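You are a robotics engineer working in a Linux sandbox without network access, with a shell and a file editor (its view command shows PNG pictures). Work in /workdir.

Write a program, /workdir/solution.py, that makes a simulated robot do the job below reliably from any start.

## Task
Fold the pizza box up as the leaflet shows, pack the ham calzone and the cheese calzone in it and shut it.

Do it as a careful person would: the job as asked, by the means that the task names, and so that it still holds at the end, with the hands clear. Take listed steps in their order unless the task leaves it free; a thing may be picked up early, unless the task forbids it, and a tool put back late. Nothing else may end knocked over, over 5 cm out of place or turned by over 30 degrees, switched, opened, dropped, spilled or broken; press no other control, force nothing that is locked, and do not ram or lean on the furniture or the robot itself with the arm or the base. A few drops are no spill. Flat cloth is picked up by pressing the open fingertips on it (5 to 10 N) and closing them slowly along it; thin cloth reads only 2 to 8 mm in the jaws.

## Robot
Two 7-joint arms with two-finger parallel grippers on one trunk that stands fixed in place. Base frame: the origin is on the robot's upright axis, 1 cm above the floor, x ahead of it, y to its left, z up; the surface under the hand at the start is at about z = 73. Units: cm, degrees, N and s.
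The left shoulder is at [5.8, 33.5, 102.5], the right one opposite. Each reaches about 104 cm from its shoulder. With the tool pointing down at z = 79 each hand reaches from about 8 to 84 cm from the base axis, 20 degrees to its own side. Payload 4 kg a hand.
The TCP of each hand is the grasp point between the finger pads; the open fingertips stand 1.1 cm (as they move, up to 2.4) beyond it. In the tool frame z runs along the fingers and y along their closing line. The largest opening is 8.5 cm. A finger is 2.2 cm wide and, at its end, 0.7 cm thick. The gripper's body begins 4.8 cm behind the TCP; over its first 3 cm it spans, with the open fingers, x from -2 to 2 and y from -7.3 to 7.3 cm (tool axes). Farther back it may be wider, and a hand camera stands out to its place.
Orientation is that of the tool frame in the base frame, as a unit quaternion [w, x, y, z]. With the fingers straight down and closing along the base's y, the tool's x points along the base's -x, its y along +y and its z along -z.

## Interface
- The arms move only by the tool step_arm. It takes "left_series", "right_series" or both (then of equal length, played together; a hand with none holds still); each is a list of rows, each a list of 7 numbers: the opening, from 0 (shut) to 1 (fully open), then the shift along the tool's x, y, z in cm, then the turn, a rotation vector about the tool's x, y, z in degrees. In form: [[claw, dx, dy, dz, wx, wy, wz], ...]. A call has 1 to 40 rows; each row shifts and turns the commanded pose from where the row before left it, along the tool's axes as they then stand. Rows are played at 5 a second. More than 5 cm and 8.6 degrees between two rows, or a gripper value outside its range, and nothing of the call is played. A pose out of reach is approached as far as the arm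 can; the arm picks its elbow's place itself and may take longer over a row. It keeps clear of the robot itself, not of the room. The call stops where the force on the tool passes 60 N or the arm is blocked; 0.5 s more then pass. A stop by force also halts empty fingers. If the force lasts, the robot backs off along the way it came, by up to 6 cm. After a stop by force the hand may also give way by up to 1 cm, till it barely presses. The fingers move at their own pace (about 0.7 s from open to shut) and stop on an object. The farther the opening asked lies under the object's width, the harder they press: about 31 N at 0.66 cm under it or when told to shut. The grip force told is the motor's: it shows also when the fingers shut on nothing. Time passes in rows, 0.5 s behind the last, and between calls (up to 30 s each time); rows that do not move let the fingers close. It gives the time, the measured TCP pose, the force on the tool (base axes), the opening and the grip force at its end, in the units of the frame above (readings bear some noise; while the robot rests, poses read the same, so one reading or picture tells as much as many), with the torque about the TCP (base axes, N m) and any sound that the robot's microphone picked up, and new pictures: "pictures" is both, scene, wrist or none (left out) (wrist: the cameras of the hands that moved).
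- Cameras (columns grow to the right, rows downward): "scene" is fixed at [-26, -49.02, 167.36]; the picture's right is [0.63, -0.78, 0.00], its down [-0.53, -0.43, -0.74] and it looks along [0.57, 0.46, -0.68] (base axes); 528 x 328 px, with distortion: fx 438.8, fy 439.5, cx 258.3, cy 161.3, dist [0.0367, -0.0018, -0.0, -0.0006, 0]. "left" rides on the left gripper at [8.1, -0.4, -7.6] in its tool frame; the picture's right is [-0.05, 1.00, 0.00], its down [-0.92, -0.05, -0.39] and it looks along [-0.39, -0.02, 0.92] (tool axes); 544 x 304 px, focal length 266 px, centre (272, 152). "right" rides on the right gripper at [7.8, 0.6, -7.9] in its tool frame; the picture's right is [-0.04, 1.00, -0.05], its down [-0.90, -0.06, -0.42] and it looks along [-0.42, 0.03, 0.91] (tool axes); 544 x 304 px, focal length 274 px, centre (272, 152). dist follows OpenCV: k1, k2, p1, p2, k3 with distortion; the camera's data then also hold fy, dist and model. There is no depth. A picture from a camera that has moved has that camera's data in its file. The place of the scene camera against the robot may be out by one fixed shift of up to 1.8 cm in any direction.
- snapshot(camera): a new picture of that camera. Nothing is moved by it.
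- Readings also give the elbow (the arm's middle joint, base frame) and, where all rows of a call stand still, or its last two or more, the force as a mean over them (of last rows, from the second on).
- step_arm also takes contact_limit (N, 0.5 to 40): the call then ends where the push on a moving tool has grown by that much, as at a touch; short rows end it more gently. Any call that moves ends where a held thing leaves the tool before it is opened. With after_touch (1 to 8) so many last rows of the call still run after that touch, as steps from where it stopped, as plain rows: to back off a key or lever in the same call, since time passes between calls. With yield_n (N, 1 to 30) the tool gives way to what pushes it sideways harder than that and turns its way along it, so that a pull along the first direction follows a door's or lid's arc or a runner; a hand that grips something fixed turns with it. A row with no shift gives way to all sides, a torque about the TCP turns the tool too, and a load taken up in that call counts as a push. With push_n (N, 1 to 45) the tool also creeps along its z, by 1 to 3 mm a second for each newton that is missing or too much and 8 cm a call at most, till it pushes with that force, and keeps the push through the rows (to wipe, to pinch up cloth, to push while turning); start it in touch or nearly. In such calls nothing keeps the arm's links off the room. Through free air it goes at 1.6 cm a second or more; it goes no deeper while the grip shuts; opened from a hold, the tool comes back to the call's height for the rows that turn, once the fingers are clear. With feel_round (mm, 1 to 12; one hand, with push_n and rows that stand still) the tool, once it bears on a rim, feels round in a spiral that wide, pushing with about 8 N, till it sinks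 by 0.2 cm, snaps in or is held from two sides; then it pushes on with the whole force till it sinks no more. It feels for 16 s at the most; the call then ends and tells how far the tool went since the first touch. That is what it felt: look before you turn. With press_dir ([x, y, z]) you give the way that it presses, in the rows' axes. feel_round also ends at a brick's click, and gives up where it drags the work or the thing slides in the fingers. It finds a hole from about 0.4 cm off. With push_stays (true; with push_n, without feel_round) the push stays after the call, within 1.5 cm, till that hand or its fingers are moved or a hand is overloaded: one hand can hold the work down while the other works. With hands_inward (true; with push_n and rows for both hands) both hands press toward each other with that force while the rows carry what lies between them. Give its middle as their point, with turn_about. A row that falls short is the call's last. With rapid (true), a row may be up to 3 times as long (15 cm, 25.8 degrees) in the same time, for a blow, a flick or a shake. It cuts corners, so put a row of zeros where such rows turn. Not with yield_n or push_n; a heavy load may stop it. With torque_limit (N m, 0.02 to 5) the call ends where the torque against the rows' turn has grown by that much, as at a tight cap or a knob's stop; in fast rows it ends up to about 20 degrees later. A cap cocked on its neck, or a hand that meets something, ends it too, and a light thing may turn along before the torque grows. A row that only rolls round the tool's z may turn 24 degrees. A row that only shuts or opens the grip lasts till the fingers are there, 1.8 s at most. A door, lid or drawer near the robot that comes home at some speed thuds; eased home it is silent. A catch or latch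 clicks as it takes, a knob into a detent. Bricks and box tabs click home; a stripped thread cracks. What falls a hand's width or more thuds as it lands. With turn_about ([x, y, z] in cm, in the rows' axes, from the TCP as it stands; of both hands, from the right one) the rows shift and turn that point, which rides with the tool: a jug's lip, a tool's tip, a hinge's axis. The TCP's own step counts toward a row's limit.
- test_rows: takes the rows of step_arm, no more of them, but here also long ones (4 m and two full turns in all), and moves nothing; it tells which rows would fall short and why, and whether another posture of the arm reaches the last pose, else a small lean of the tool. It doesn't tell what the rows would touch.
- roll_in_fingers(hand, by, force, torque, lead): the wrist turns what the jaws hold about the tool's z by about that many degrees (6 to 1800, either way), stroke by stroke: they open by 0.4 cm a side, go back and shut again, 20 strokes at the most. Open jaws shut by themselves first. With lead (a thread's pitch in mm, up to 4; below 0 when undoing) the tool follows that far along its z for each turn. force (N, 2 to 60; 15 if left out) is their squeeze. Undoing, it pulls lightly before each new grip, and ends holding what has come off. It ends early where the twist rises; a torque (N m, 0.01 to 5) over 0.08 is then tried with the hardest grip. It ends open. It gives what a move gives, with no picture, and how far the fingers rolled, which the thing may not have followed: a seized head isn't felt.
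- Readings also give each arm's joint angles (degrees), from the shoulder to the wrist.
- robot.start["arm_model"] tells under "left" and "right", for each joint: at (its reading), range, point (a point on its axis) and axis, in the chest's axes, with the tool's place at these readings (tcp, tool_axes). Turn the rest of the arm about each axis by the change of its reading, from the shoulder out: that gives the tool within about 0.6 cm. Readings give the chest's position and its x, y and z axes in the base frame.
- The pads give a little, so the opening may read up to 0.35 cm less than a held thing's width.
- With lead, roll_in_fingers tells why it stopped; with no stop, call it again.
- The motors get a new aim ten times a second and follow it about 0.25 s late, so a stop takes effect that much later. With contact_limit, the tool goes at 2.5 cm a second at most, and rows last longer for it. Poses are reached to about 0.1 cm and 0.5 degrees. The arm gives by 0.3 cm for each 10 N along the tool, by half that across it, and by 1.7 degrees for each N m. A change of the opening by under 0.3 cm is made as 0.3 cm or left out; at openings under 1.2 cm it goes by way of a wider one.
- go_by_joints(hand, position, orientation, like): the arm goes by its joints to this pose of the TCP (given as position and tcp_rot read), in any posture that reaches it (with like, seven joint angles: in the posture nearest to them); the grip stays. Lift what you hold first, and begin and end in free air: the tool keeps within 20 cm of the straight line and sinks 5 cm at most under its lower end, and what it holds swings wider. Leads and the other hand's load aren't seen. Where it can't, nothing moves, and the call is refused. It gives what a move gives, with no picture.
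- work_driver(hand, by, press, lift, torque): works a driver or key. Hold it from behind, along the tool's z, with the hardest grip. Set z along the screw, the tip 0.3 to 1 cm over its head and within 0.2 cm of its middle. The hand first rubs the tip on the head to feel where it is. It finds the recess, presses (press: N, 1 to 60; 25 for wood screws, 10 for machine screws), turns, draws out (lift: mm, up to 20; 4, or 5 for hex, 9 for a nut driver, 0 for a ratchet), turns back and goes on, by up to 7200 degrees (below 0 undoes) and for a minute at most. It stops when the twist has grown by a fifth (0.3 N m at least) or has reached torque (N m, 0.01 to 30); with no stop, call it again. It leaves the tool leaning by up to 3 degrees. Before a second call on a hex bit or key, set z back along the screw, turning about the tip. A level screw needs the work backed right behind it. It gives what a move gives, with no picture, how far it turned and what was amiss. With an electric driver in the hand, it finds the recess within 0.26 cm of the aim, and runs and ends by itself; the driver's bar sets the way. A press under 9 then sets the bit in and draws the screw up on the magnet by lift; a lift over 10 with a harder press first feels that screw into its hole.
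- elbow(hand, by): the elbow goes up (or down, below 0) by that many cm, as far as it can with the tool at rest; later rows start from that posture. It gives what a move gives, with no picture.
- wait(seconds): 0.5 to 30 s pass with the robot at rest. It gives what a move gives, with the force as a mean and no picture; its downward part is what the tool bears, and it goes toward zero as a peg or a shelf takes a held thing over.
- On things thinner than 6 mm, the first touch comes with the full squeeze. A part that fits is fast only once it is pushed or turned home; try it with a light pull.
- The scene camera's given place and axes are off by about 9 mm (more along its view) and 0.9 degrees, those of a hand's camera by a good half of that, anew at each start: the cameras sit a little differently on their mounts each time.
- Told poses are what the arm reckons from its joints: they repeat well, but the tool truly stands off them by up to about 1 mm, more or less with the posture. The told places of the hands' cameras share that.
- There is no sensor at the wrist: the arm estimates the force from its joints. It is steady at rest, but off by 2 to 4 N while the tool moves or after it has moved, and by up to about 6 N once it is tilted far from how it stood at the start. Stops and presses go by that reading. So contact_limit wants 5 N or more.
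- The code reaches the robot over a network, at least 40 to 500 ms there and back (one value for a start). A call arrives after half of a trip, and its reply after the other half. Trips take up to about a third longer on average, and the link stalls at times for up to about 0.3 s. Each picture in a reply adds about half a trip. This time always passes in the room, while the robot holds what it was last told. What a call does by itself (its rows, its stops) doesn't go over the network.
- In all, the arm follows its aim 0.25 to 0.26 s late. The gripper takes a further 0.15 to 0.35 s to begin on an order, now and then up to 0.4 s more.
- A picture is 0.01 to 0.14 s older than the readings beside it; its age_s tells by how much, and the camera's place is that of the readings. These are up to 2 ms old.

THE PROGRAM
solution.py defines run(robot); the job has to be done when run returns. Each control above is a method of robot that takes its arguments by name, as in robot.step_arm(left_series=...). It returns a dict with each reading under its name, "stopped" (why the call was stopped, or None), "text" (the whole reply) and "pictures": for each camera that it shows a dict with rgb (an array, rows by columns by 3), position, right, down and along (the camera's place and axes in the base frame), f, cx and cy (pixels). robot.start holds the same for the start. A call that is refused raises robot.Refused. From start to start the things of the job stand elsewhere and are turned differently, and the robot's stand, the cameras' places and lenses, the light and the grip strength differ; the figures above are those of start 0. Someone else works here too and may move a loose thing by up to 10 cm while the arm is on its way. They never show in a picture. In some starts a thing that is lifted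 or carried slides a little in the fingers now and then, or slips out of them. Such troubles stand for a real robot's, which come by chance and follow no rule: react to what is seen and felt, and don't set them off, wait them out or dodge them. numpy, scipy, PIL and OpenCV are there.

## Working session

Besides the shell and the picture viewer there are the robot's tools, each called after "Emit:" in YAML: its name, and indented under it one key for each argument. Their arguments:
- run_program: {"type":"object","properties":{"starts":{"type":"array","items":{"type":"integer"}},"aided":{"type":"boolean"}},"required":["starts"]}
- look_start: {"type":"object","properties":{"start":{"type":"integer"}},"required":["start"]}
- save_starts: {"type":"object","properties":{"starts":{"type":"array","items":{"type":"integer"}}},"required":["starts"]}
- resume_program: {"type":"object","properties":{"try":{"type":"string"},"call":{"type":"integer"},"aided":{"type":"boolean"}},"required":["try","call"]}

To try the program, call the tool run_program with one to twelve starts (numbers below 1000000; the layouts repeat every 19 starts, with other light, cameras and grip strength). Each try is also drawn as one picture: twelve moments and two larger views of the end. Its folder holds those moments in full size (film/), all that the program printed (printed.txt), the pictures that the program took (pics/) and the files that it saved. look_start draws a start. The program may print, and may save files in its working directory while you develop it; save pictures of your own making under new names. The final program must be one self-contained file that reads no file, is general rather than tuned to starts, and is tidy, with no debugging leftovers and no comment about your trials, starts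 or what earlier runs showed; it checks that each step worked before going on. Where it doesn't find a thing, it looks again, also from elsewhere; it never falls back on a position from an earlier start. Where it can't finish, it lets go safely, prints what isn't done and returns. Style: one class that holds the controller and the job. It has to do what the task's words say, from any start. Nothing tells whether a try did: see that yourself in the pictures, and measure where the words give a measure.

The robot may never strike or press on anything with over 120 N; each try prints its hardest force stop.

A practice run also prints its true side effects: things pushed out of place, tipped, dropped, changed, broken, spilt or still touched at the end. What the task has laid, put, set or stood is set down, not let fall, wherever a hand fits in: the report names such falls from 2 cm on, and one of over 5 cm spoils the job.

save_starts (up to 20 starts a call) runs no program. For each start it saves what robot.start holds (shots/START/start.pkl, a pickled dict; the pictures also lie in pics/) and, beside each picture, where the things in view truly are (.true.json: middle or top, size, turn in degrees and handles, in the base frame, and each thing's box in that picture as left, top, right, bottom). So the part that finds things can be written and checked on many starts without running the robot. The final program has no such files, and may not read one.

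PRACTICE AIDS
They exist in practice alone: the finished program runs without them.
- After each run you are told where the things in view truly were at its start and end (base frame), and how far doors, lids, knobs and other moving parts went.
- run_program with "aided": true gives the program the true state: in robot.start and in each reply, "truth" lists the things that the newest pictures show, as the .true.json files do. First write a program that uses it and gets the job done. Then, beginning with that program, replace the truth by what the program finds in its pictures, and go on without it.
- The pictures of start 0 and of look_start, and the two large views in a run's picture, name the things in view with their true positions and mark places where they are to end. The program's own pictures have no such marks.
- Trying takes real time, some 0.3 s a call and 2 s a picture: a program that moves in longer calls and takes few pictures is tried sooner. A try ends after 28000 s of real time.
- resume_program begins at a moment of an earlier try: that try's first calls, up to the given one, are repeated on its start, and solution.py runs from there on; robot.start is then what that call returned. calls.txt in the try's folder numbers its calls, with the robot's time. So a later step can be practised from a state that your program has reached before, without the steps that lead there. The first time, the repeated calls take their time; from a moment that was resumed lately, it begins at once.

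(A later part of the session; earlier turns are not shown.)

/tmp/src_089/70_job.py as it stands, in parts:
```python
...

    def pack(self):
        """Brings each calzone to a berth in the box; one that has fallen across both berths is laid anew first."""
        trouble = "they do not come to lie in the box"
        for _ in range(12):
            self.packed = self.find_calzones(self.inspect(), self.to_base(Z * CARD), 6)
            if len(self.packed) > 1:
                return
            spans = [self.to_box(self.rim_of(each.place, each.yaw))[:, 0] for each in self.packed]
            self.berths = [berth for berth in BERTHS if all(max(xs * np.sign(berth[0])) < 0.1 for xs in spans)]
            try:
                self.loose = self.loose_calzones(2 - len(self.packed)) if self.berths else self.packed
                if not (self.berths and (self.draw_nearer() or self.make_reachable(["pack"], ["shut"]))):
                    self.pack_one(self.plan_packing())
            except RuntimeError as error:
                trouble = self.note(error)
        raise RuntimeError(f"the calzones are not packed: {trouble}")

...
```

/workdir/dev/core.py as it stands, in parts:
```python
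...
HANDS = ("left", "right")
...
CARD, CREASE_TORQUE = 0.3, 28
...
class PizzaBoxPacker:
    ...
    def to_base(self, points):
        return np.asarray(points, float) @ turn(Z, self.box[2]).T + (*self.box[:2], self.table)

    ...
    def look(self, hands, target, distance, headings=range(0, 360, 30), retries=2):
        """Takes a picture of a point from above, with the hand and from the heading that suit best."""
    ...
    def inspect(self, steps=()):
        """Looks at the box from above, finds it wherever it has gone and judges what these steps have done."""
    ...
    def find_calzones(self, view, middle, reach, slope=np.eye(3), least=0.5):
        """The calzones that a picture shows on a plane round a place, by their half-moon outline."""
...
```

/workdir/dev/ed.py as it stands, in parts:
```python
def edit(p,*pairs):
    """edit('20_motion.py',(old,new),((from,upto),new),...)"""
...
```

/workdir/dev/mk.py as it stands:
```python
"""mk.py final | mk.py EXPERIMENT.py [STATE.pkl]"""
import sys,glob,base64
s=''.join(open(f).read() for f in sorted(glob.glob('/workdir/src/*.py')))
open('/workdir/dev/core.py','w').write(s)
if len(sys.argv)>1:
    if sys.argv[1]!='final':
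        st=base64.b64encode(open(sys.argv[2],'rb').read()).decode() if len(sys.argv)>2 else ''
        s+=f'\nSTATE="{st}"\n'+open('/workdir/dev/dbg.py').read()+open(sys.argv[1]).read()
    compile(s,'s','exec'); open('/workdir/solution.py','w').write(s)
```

```bash
cd /workdir; cat > /tmp/e.py <<'E'
from ed import edit
edit('70_job.py',("""            self.packed = self.find_calzones(self.inspect(), self.to_base(Z * CARD), 6)
""","""            self.packed = self.packed_calzones()
"""),
("""    def pack(self):
""",'''    def packed_calzones(self):
        """The calzones in the box, from the better of two pictures, since the fingers hide a part of each."""
        views = self.inspect(), self.look(HANDS, self.to_base(-Y), 40)
        return max((self.find_calzones(view, self.to_base(Z * CARD), 6) for view in views),
                   key=lambda found: sum(calzone.score for calzone in found))

    def pack(self):
'''))
E
dev/py /tmp/e.py; cat src/20_motion.py
```

```text
    # ---- Moving the hands ----

    def pose(self, hand):
        w, x, y, z = self.reading[hand + "_tcp_rot"]
        return np.array(self.reading[hand + "_position"], float), Rotation.from_quat([x, y, z, w]).as_matrix()

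    def force(self, hand):
        return np.array(self.reading[hand + "_wrist_force"], float)

    def rows(self, hand, poses, pace):
        """Rows that lead in straight lines through poses (place, axes and maybe opening), at most `pace` cm each."""
        rows = []
        for goal, goal_axes, *opening in poses:
            (place, axes), width = self.aim[hand], self.opening[hand]
            widen = opening[0] - width if opening else 0
            spin = Rotation.from_matrix(axes.T @ goal_axes).as_rotvec(degrees=True)
            count = int(np.ceil(max(1, norm(goal - place) / pace, abs(widen) / pace, norm(spin) / 8)))
            for step in range(count):
                shift = (axes @ turn(spin, step / count)).T @ (goal - place)
                claw = np.clip((width + widen * (step + 1) / count) / JAW_STROKE, 0, 1)
                rows.append([claw, *(shift / count), *(spin / count)])
            self.aim[hand], self.opening[hand] = (goal, goal_axes), width + widen
        return np.array(rows).tolist()

    def glide(self, hand, poses=(), pace=3.0, rest=0, **options):
        """Moves through the poses and rests for some rows. Returns False where a touch or a slip ended the move."""
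        if len(poses):
            balls = self.balls_along(hand, poses)
            for gaps in self.gap(balls, self.balls_now(OTHER[hand]), RADII), self.room_gap(balls):
                if gaps.min() < min(gaps[0] - 0.3, -0.7):
                    raise RuntimeError(f"the {hand} arm has no room for its move")
        rows = self.rows(hand, poses, pace)
        rows += self.rows(hand, [self.aim[hand]] * rest, pace)
        for first in range(0, len(rows), 40):
            self.reading = self.robot.step_arm(**{hand + "_series": rows[first:first + 40]}, **options)
            self.clicks += (self.reading.get("heard") or "").count("click")
            stop = self.reading["stopped"]
            if stop:
                self.aim = {each: self.pose(each) for each in HANDS}
                touched = "as much as was asked" in stop or "blocked" in stop and "push_n" in options
                if touched or "left the tool" in stop:
                    return False
                raise RuntimeError(stop)
        if any("out of reach" in key for key in self.reading):
            goal, self.aim[hand] = self.aim[hand][0], self.pose(hand)
            if norm(goal - self.aim[hand][0]) > 1.5:
                raise RuntimeError(f"the {hand} arm falls short")
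        return True

    def stroke(self, hand, poses, pace=0.5, rest=0, limit=40):
        """Moves slowly through poses on the card, and gives up where the push grows by `limit`."""
        if not self.glide(hand, poses, pace, rest, contact_limit=limit):
            if "left the tool" not in self.reading["stopped"]:
                raise RuntimeError(f"something is in the {hand} hand's way")
            if self.opening[hand] > 0:
                self.opening[hand] = self.reading[hand + "_width"]
            nearest = np.argmin([norm(pose[0] - self.aim[hand][0]) for pose in poses])
            self.stroke(hand, poses[nearest:], pace, rest, limit)

    def descend(self, hand, *poses):
        """Comes down through poses that ought to be free."""
        self.stroke(hand, poses, limit=12)

    def touches(self, hand, pose, pace):
        """Feels its way toward a pose. Returns whether something stopped it twice at the same place."""
        short = np.inf
        while not self.glide(hand, [pose], pace, contact_limit=5):
            short, before = norm(pose[0] - self.aim[hand][0]), short
            if short > before - 0.12:
                return True
        return False

    def set_jaws(self, hand, width):
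        if abs(width - self.opening[hand]) > 0.05:
            self.opening[hand] = float(np.clip(width, 0, JAW_STROKE))
            any(self.glide(hand, rest=2) for _ in range(3))

    def give(self, hand):
        """The matrix that tells how far the fingertips give way under a force."""
        places, axes, _ = self.place_arm(hand, self.posture(hand)[0] + np.eye(5, 7, -1))
        tips = places + TIP * axes[..., 2]
        levers = np.degrees(tips[1:] - tips[0])
        return JOINT_GIVE * levers.T @ levers + TIP_GIVE * np.eye(3)

    def pin(self, hand, place, axes):
        """Comes down on the card at this pose and keeps pressing it straight on the table, as hard as the arm can."""
        force = PIN_FORCE * min(1, (PIN_REACH / norm((place + TIP * axes[:, 2] - self.shoulder[hand])[:2])) ** 2)
        give = self.give(hand)
        up = unit(give @ Z)
        self.descend(hand, (place + up * 0.8, axes))
        idle, load, press = self.force(hand), np.zeros(3), dict(push_stays=True, press_dir=(axes.T @ -up).tolist())
        for _ in range(6):
            if norm(load[:2]) < 6 and self.force(hand)[2] > 0.9 * force:
                break
            eased = [(self.aim[hand][0] + give[:, :2] @ load[:2], axes)] if load[2] > 10 else []
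            if not self.glide(hand, eased, pace=0.4, rest=2 if eased else 6, push_n=force * up[2], **press):
                force *= 0.8
            load = self.force(hand) - idle
        self.relief = place + up * 0.8 - self.aim[hand][0] + give[:, 2] * load[2]
        self.pinning, self.aim[hand] = hand, self.pose(hand)
        if load[2] < force / 2:
            raise RuntimeError("the holding hand does not bear on the box")

    def unpin(self):
        """Takes the holding hand's push back the way it was built up, so that the box is not dragged."""
        hand, self.pinning = self.pinning, None
        if hand:
            place, axes = self.aim[hand] = self.pose(hand)
            self.glide(hand, [(place + self.relief, axes), (place + self.relief + Z, axes)], pace=0.8)
            self.aim[hand] = self.pose(hand)

    def rise(self, hand, height=8):
        """Lifts the fingertips to this height over the table, straight up or along the tool, as there is more room."""
        place, axes = self.pose(hand)
        missing = self.table + height - (place + TIP * axes[:, 2])[2]
        if missing > 1.2:
            ways = [[(place + way * missing * part, axes) for part in (0.5, 1)] for way in (Z, axes[:, 2] / axes[2, 2])]
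            balls = np.array([self.balls_along(hand, way)[1:] for way in ways])
            gaps = np.minimum(self.gap(balls, self.balls_now(OTHER[hand]), RADII), self.room_gap(balls))
            best = np.minimum(gaps.min(1), 1.5).argmax()
            self.stand_aside(OTHER[hand], balls[best], 0)
            self.glide(hand, ways[best][-1:])

    def let_go(self):
        """Opens the jaws a little from what they hold; a calzone is first set down."""
        hand = self.gripping
        if hand:
            place, axes = self.pose(hand)
            drop = (place + TIP * axes[:, 2])[2] - self.table - BOARD
            if self.opening[hand] > 3 and drop > 1.5:
                self.touches(hand, (place - Z * drop, axes), 0.4)
            self.gripping = None
            self.set_jaws(hand, max(self.reading[hand + "_width"] + 0.9, 2.5))

    def withdraw(self, hand):
        """Lifts the hand clear and shuts it; where it catches card in shutting, it lets go and tries higher up."""
        for height in (12, 20) if self.opening[hand] else (8, 20):
            self.rise(hand, height)
            self.set_jaws(hand, 0)
            if self.reading[hand + "_width"] < 0.12:
                return
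            self.set_jaws(hand, 2.5)
        raise RuntimeError(f"the {hand} hand does not come free")

    def free_hands(self):
        """Takes both hands off the work, last the one that holds it down or else the lower one."""
        self.let_go()
        if self.pinning:
            with suppress(RuntimeError):
                self.rise(OTHER[self.pinning])
        self.unpin()
        for hand in sorted(HANDS, key=lambda each: -self.pose(each)[0][2]):
            self.withdraw(hand)

    # ---- The arms' postures and what they may hit ----

    def solve_arm(self, hand, places, axes, swivels):
        """Joint angles and elbows for tool poses, with the elbow swung to the left by `swivels`."""
        shoulder = self.shoulder[hand]
        reach = places - WRIST_TO_TCP * axes[..., 2] - shoulder
        span, ahead = norm(reach)[..., None], unit(reach)
        up = unit(Z - ahead * ahead[..., 2:])
        foot = np.minimum((UPPER_ARM ** 2 - FOREARM ** 2 + span ** 2) / (2 * span), UPPER_ARM - 1e-3)
        aside = up * cos(swivels)[..., None] + np.cross(up, ahead) * sin(swivels)[..., None]
        upper = foot * ahead + np.sqrt(UPPER_ARM ** 2 - foot ** 2) * aside
        u, f = unit(upper), unit(reach - upper)
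        hinge = unit(np.cross(u, f))
        wrist = np.stack([np.cross(hinge, f), hinge, f], -2) @ axes
        joints = np.degrees(np.stack([
            np.arctan2(u[..., 1], u[..., 0]), np.arccos(u[..., 2]),
            np.arctan2(hinge[..., 2], -np.cross(hinge, u)[..., 2]), np.arccos(np.clip((u * f).sum(-1), -1, 1)),
            np.arctan2(wrist[..., 1, 2], wrist[..., 0, 2]), np.arccos(np.clip(wrist[..., 2, 2], -1, 1)),
            np.arctan2(-wrist[..., 2, 1], wrist[..., 2, 0])], -1))
        flipped = joints * [1, 1, 1, 1, 1, -1, 1] + [0, 0, 0, 0, 180, 0, 180]
        joints = np.where(abs(joints[..., 4:5]) > 100, flipped, joints)
        return (joints * JOINT_SENSE[hand] + 180) % 360 - 180, shoulder + upper

    def place_arm(self, hand, joints):
        """Tool poses and elbows for joint angles."""
        q = np.moveaxis(joints * JOINT_SENSE[hand], -1, 0)
        upper = turn(Z, q[0]) @ turn(Y, q[1]) @ turn(Z, q[2])
        fore = upper @ turn(Y, q[3])
        axes = fore @ turn(Z, q[4]) @ turn(Y, q[5]) @ turn(Z, q[6] + 180)
        elbows = self.shoulder[hand] + UPPER_ARM * upper[..., 2]
        return elbows + FOREARM * fore[..., 2] + WRIST_TO_TCP * axes[..., 2], axes, elbows

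    def posture(self, hand):
        """The model's joint angles and swivel that match the readings."""
        swivels = np.arange(-100.0, 101)
        joints, elbows = self.solve_arm(hand, *self.pose(hand), swivels)
        best = norm(elbows - self.reading[hand + "_elbow"]).argmin()
        read = np.array(self.reading[hand + "_joint angles"])
        twins = np.array([joints[best], joints[best] * [1, 1, 1, 1, 1, -1, 1] + [0, 0, 0, 0, 180, 0, 180]])
        offsets = (twins - read + 180) % 360 - 180
        return read + offsets[norm(offsets).argmin()], swivels[best]

    def balls(self, hand, places, axes, elbows):
        """Centres of the balls that cover the hand and the arm."""
        gripper = places[..., None, :] + HAND_BALLS[:, :3] @ np.swapaxes(axes, -1, -2)
        wrists, elbows = (places - WRIST_TO_TCP * axes[..., 2])[..., None, :], elbows[..., None, :]
        fore = wrists + (elbows - wrists) * np.linspace(0.2, 1, 5)[:, None]
        upper = elbows + (self.shoulder[hand] - elbows) * np.linspace(0.2, 0.6, 3)[:, None]
        return np.concatenate([np.broadcast_to(gripper, fore.shape[:-2] + gripper.shape[-2:]), fore, upper], -2)

    def balls_now(self, hand):
        return self.balls(hand, *self.pose(hand), np.array(self.reading[hand + "_elbow"]))

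    def follow(self, hand, places, axes, swivels):
        """Joint angles and elbows along strokes (..., key poses, ...); the elbow swings to spare the joints."""
        keys = []
        for pose in zip(np.moveaxis(places, -2, 0), np.moveaxis(axes, -3, 0)):
            if keys:
                joints, nudged = (self.solve_arm(hand, *pose, swivels + nudge)[0] for nudge in (0, 1))
                slope, change = (np.array([nudged - joints, joints - keys[-1][0]]) + 90) % 180 - 90
                swivels = swivels - np.clip((slope * change).sum(-1) / (slope ** 2).sum(-1), -30, 30)
            keys.append(self.solve_arm(hand, *pose, swivels))
        return [np.stack(part, -2) for part in zip(*keys)]

    def balls_along(self, hand, poses):
        places, axes = (np.array([pose[part] for pose in (self.pose(hand), *poses)]) for part in (0, 1))
        return self.balls(hand, places, axes, self.follow(hand, places, axes, self.posture(hand)[1])[1])

    @staticmethod
    def gap(balls, others, other_radii, first=0):
        """Least distance from each set of an arm's balls (from the `first` on) to some other balls."""
        radii, balls = RADII[first:balls.shape[-2]], balls[..., first:, :]
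        squares = (balls ** 2).sum(-1)[..., None] + (others ** 2).sum(-1) - 2 * balls @ others.T
        return ((np.sqrt(np.maximum(squares, 0)) - other_radii).min(-1, initial=99) - radii).min(-1)

    def distance(self, points, kind=""):
        """How far each point is from the nearest obstacle of a kind; obstacles are bounded by planes."""
        gaps = np.full(points.shape[:-1], 99.0)
        for name, planes in self.obstacles.items():
            if kind in name:
                gaps = np.minimum(gaps, (points @ planes[:, :3].T - planes[:, 3]).max(-1))
        return gaps

    def room_gap(self, balls):
        """Least distance from each set of an arm's balls to the room. Fingers may touch the table and loose food."""
        things = (self.distance(balls) - ROOM_RADII)[..., 2 if self.loose else 0:]
        return np.minimum(things.min(-1), (balls[..., 2] - self.table - RADII)[..., 4:].min(-1))

    def postures(self, hand, places, axes, costs):
        """The usable postures for candidate strokes (n, key poses, ...), cheapest first."""
        index, swivels = np.repeat(np.arange(len(places)), len(SWIVELS)), np.tile(SWIVELS, len(places))
        joints, elbows = self.follow(hand, places[index], axes[index], swivels)
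        slack = np.minimum((JOINT_LIMIT - abs(joints)).min((1, 2)), joints[..., 3].min(1) - 24)
        keep = (slack > 0) & (abs(np.diff(joints, axis=1)) < 90).all((1, 2))
        index, swivels, joints, elbows, slack = index[keep], swivels[keep], joints[keep], elbows[keep], slack[keep]
        balls = self.balls(hand, places[index], axes[index], elbows)
        gaps = self.room_gap(balls).min(1)
        costs = (np.asarray(costs)[index] + (swivels / 45) ** 2 + np.maximum(0, 1 - slack / 15)
                 + np.maximum(0, 2 - gaps / 2) + np.maximum(0, 2 - abs(joints[..., 5]).min(1) / 10)
                 + abs(joints[:, 0] - self.reading[hand + "_joint angles"]).max(1) / 150)
        for sought in self.shunned:
            costs += 2 * (abs(joints[:, 0] - sought[hand]).max(1) < 30)
        order = [i for i in costs.argsort() if gaps[i] > 0.5]
        return SimpleNamespace(index=index[order], swivels=swivels[order], joints=joints[order, 0],
                               balls=balls[order], costs=costs[order])

    def free_spots(self, hand):
        """Poses in free air where the hand may wait or pass, and the usable postures for them, nearest first."""
        place, axes = self.pose(hand)
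        spots = [(self.shoulder[hand] * (1, 1, 0) + (x, y, self.table + z), attitude(angle)) for x, y, z, angle in
                 product(range(16, 60, 8), range(-32, 33, 8), (14, 24, 34, 44), (bearing(axes[:, 0]), -60, 0, 60))]
        places, turns = (np.array(part)[:, None] for part in zip(*spots))
        return spots, self.postures(hand, places, turns, norm(places[:, 0] - place) / 15)

    def vias(self, hand, pose, swivel, start, goal):
        """Yields joint angles to pass on the way to a pose: first ones near the two ends, then any in free air."""
        def by_detour(choices):
            return choices[(abs(choices - start).max(1) + abs(choices - goal).max(1)).argsort(kind="stable")]

        near = []
        for (place, axes), swung, other_end in (self.pose(hand), self.posture(hand)[1], goal), (pose, swivel, start):
            home = unit((self.shoulder[hand] - place) * (1, 1, 0))
            shifts = np.array([Z * rise + home * back for rise, back in product((0, 5, 12, 20), (0, 7, 16))])
            lifted = self.solve_arm(hand, place + shifts, axes, np.array(swung))[0]
            near += [*lifted[1:], *(np.r_[joints[:6], other_end[6]] for joints in lifted)]
        yield from [goal, *by_detour(np.array(near))] * 2
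        yield from [*by_detour(self.free_spots(hand)[1].joints[::5])] * 2

    def route(self, hand, pose, swivel):
        """A chain of joint angles that leads to a pose without touching anything; empty if none is found.

        Chains grow from both ends until two of them meet, and then needless links are left out.
        """
        start, goal = self.posture(hand)[0], self.solve_arm(hand, *pose, np.array(swivel))[0]
        others, card = self.balls_now(OTHER[hand]), self.to_base(self.card_points(self.folds))
        self.sought[hand] = goal

        def gaps(joints):
            balls = self.balls(hand, *self.place_arm(hand, joints))
            return np.stack([self.room_gap(balls) - 1.5, self.gap(balls, others, RADII) - 1.5,
                             self.gap(balls, card, 1.0), balls[..., 0, 2] - self.table - 5,
                             (JOINT_LIMIT + 5 - abs(joints)).min(-1), joints[..., 3] - 15], -1)

        def clear(a, b):
            return (gaps(np.linspace(a, b, int(abs(b - a).max() / 2) + 3)) > least).all()

        def link(tree, via):
            nearest = sorted(tree, key=lambda way: abs(way[-1] - via).max())[:6]
            return next(([*way, via] for way in tree[:1] + nearest if clear(way[-1], via)), None)

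        at_start, at_goal = gaps(np.array([start, goal]))
        least, trees = np.minimum(np.minimum(at_start, np.maximum(at_goal, -1.2)) - 0.3, 0), ([[start]], [[goal]])
        for via in self.vias(hand, pose, swivel, start, goal) if clear(goal, goal) else ():
            out, back = (link(tree, via) for tree in trees) if clear(via, via) else (None, None)
            if out and back:
                way = [start]
                while way[-1] is not goal:
                    way.append(next(joints for joints in back + out[::-1] if clear(way[-1], joints)))
                return way[1:]
            if out or back:
                trees[not out].append(out or back)
        return []

    def try_travel(self, hand, pose, swivel):
        """Takes the hand through free air to a pose. Returns whether there was a way."""
        way = self.route(hand, pose, swivel)
        for before, joints in zip([self.posture(hand)[0], *way], way):
            if not self.swing(hand, joints):
                self.swing(hand, before)
                raise RuntimeError(f"the {hand} arm met something on its way")
        return bool(way)

    def swing(self, hand, joints):
        """Goes straight to these joint angles, if need be by rows. Returns False where the arm met something."""
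        places, turns, _ = self.place_arm(hand, np.linspace(self.posture(hand)[0], joints, 9)[1:])
        try:
            self.reading = self.robot.go_by_joints(
                hand=hand, position=places[-1].tolist(), like=joints.tolist(),
                orientation=np.roll(Rotation.from_matrix(turns[-1]).as_quat(), 1).tolist())
        except self.robot.Refused:
            self.glide(hand, list(zip(places, turns)))
        self.aim[hand] = places[-1], turns[-1]
        if self.reading["stopped"]:
            self.aim = {each: self.pose(each) for each in HANDS}
        return not self.reading["stopped"] and not any(hand in key and "leant" in key for key in self.reading)

    def stand_aside(self, hand, keep_clear, margin):
        """Parks the hand if it is within `margin` of some postures of the other arm. Returns whether it is clear."""
        others, radii = keep_clear.reshape(-1, 3), np.tile(RADII, len(keep_clear))
        if hand in (self.pinning, self.gripping) or self.gap(self.balls_now(hand), others, radii) > margin:
            return True
        spots, found = self.free_spots(hand)
        gaps = np.minimum(self.gap(found.balls[:, 0], others, radii),
                          self.gap(found.balls[:, 0], self.balls_now(OTHER[hand]), RADII) + 1)
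        costs = found.costs + np.maximum(12 - gaps, 0) * (margin + 2) / 8
        best = [i for i in costs.argsort() if gaps[i] > 3][:25]
        return any(self.try_travel(hand, spots[found.index[i]], found.swivels[i]) for i in best)

    def make_way(self, hand, keep_clear, margin):
        """Has the hand stand aside; where the other hand hems it in, that one goes first."""
        if not self.stand_aside(hand, keep_clear, margin):
            self.stand_aside(OTHER[hand], self.balls_now(hand)[None], 12)
            if not self.stand_aside(hand, keep_clear, margin):
                raise RuntimeError(f"the {hand} hand finds no room to stand aside")

    def travel(self, hand, pose, swivel, stroke_balls):
        """Takes the hand to the pose where a stroke begins; the other hand makes way unless it holds the box."""
        self.make_way(OTHER[hand], stroke_balls, 1.5)
        if not self.try_travel(hand, pose, swivel):
            self.make_way(OTHER[hand], np.vstack([stroke_balls, [self.balls_now(hand)]]), 9)
            if not self.try_travel(hand, pose, swivel):
                raise RuntimeError(f"the {hand} hand finds no free way")
```

```bash
cd /workdir; python3 dev/mk.py final; rm -rf /tmp/src_090; cp -r src /tmp/src_090; cp solution.py /tmp/sol_090.py; awk 'length>120{print FILENAME": "FNR}' solution.py; wc solution.py; grep -nE "truth|open\(|pickle|print\(" solution.py; python3 -c "
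import solution" ; rm -rf __pycache__; python3 -m pyflakes solution.py 2>&1 | head
```

```text
 1645 11614 95521 solution.py
1643:        print(f"The job is not done: {error}.")
python3.13: No module named pyflakes
```

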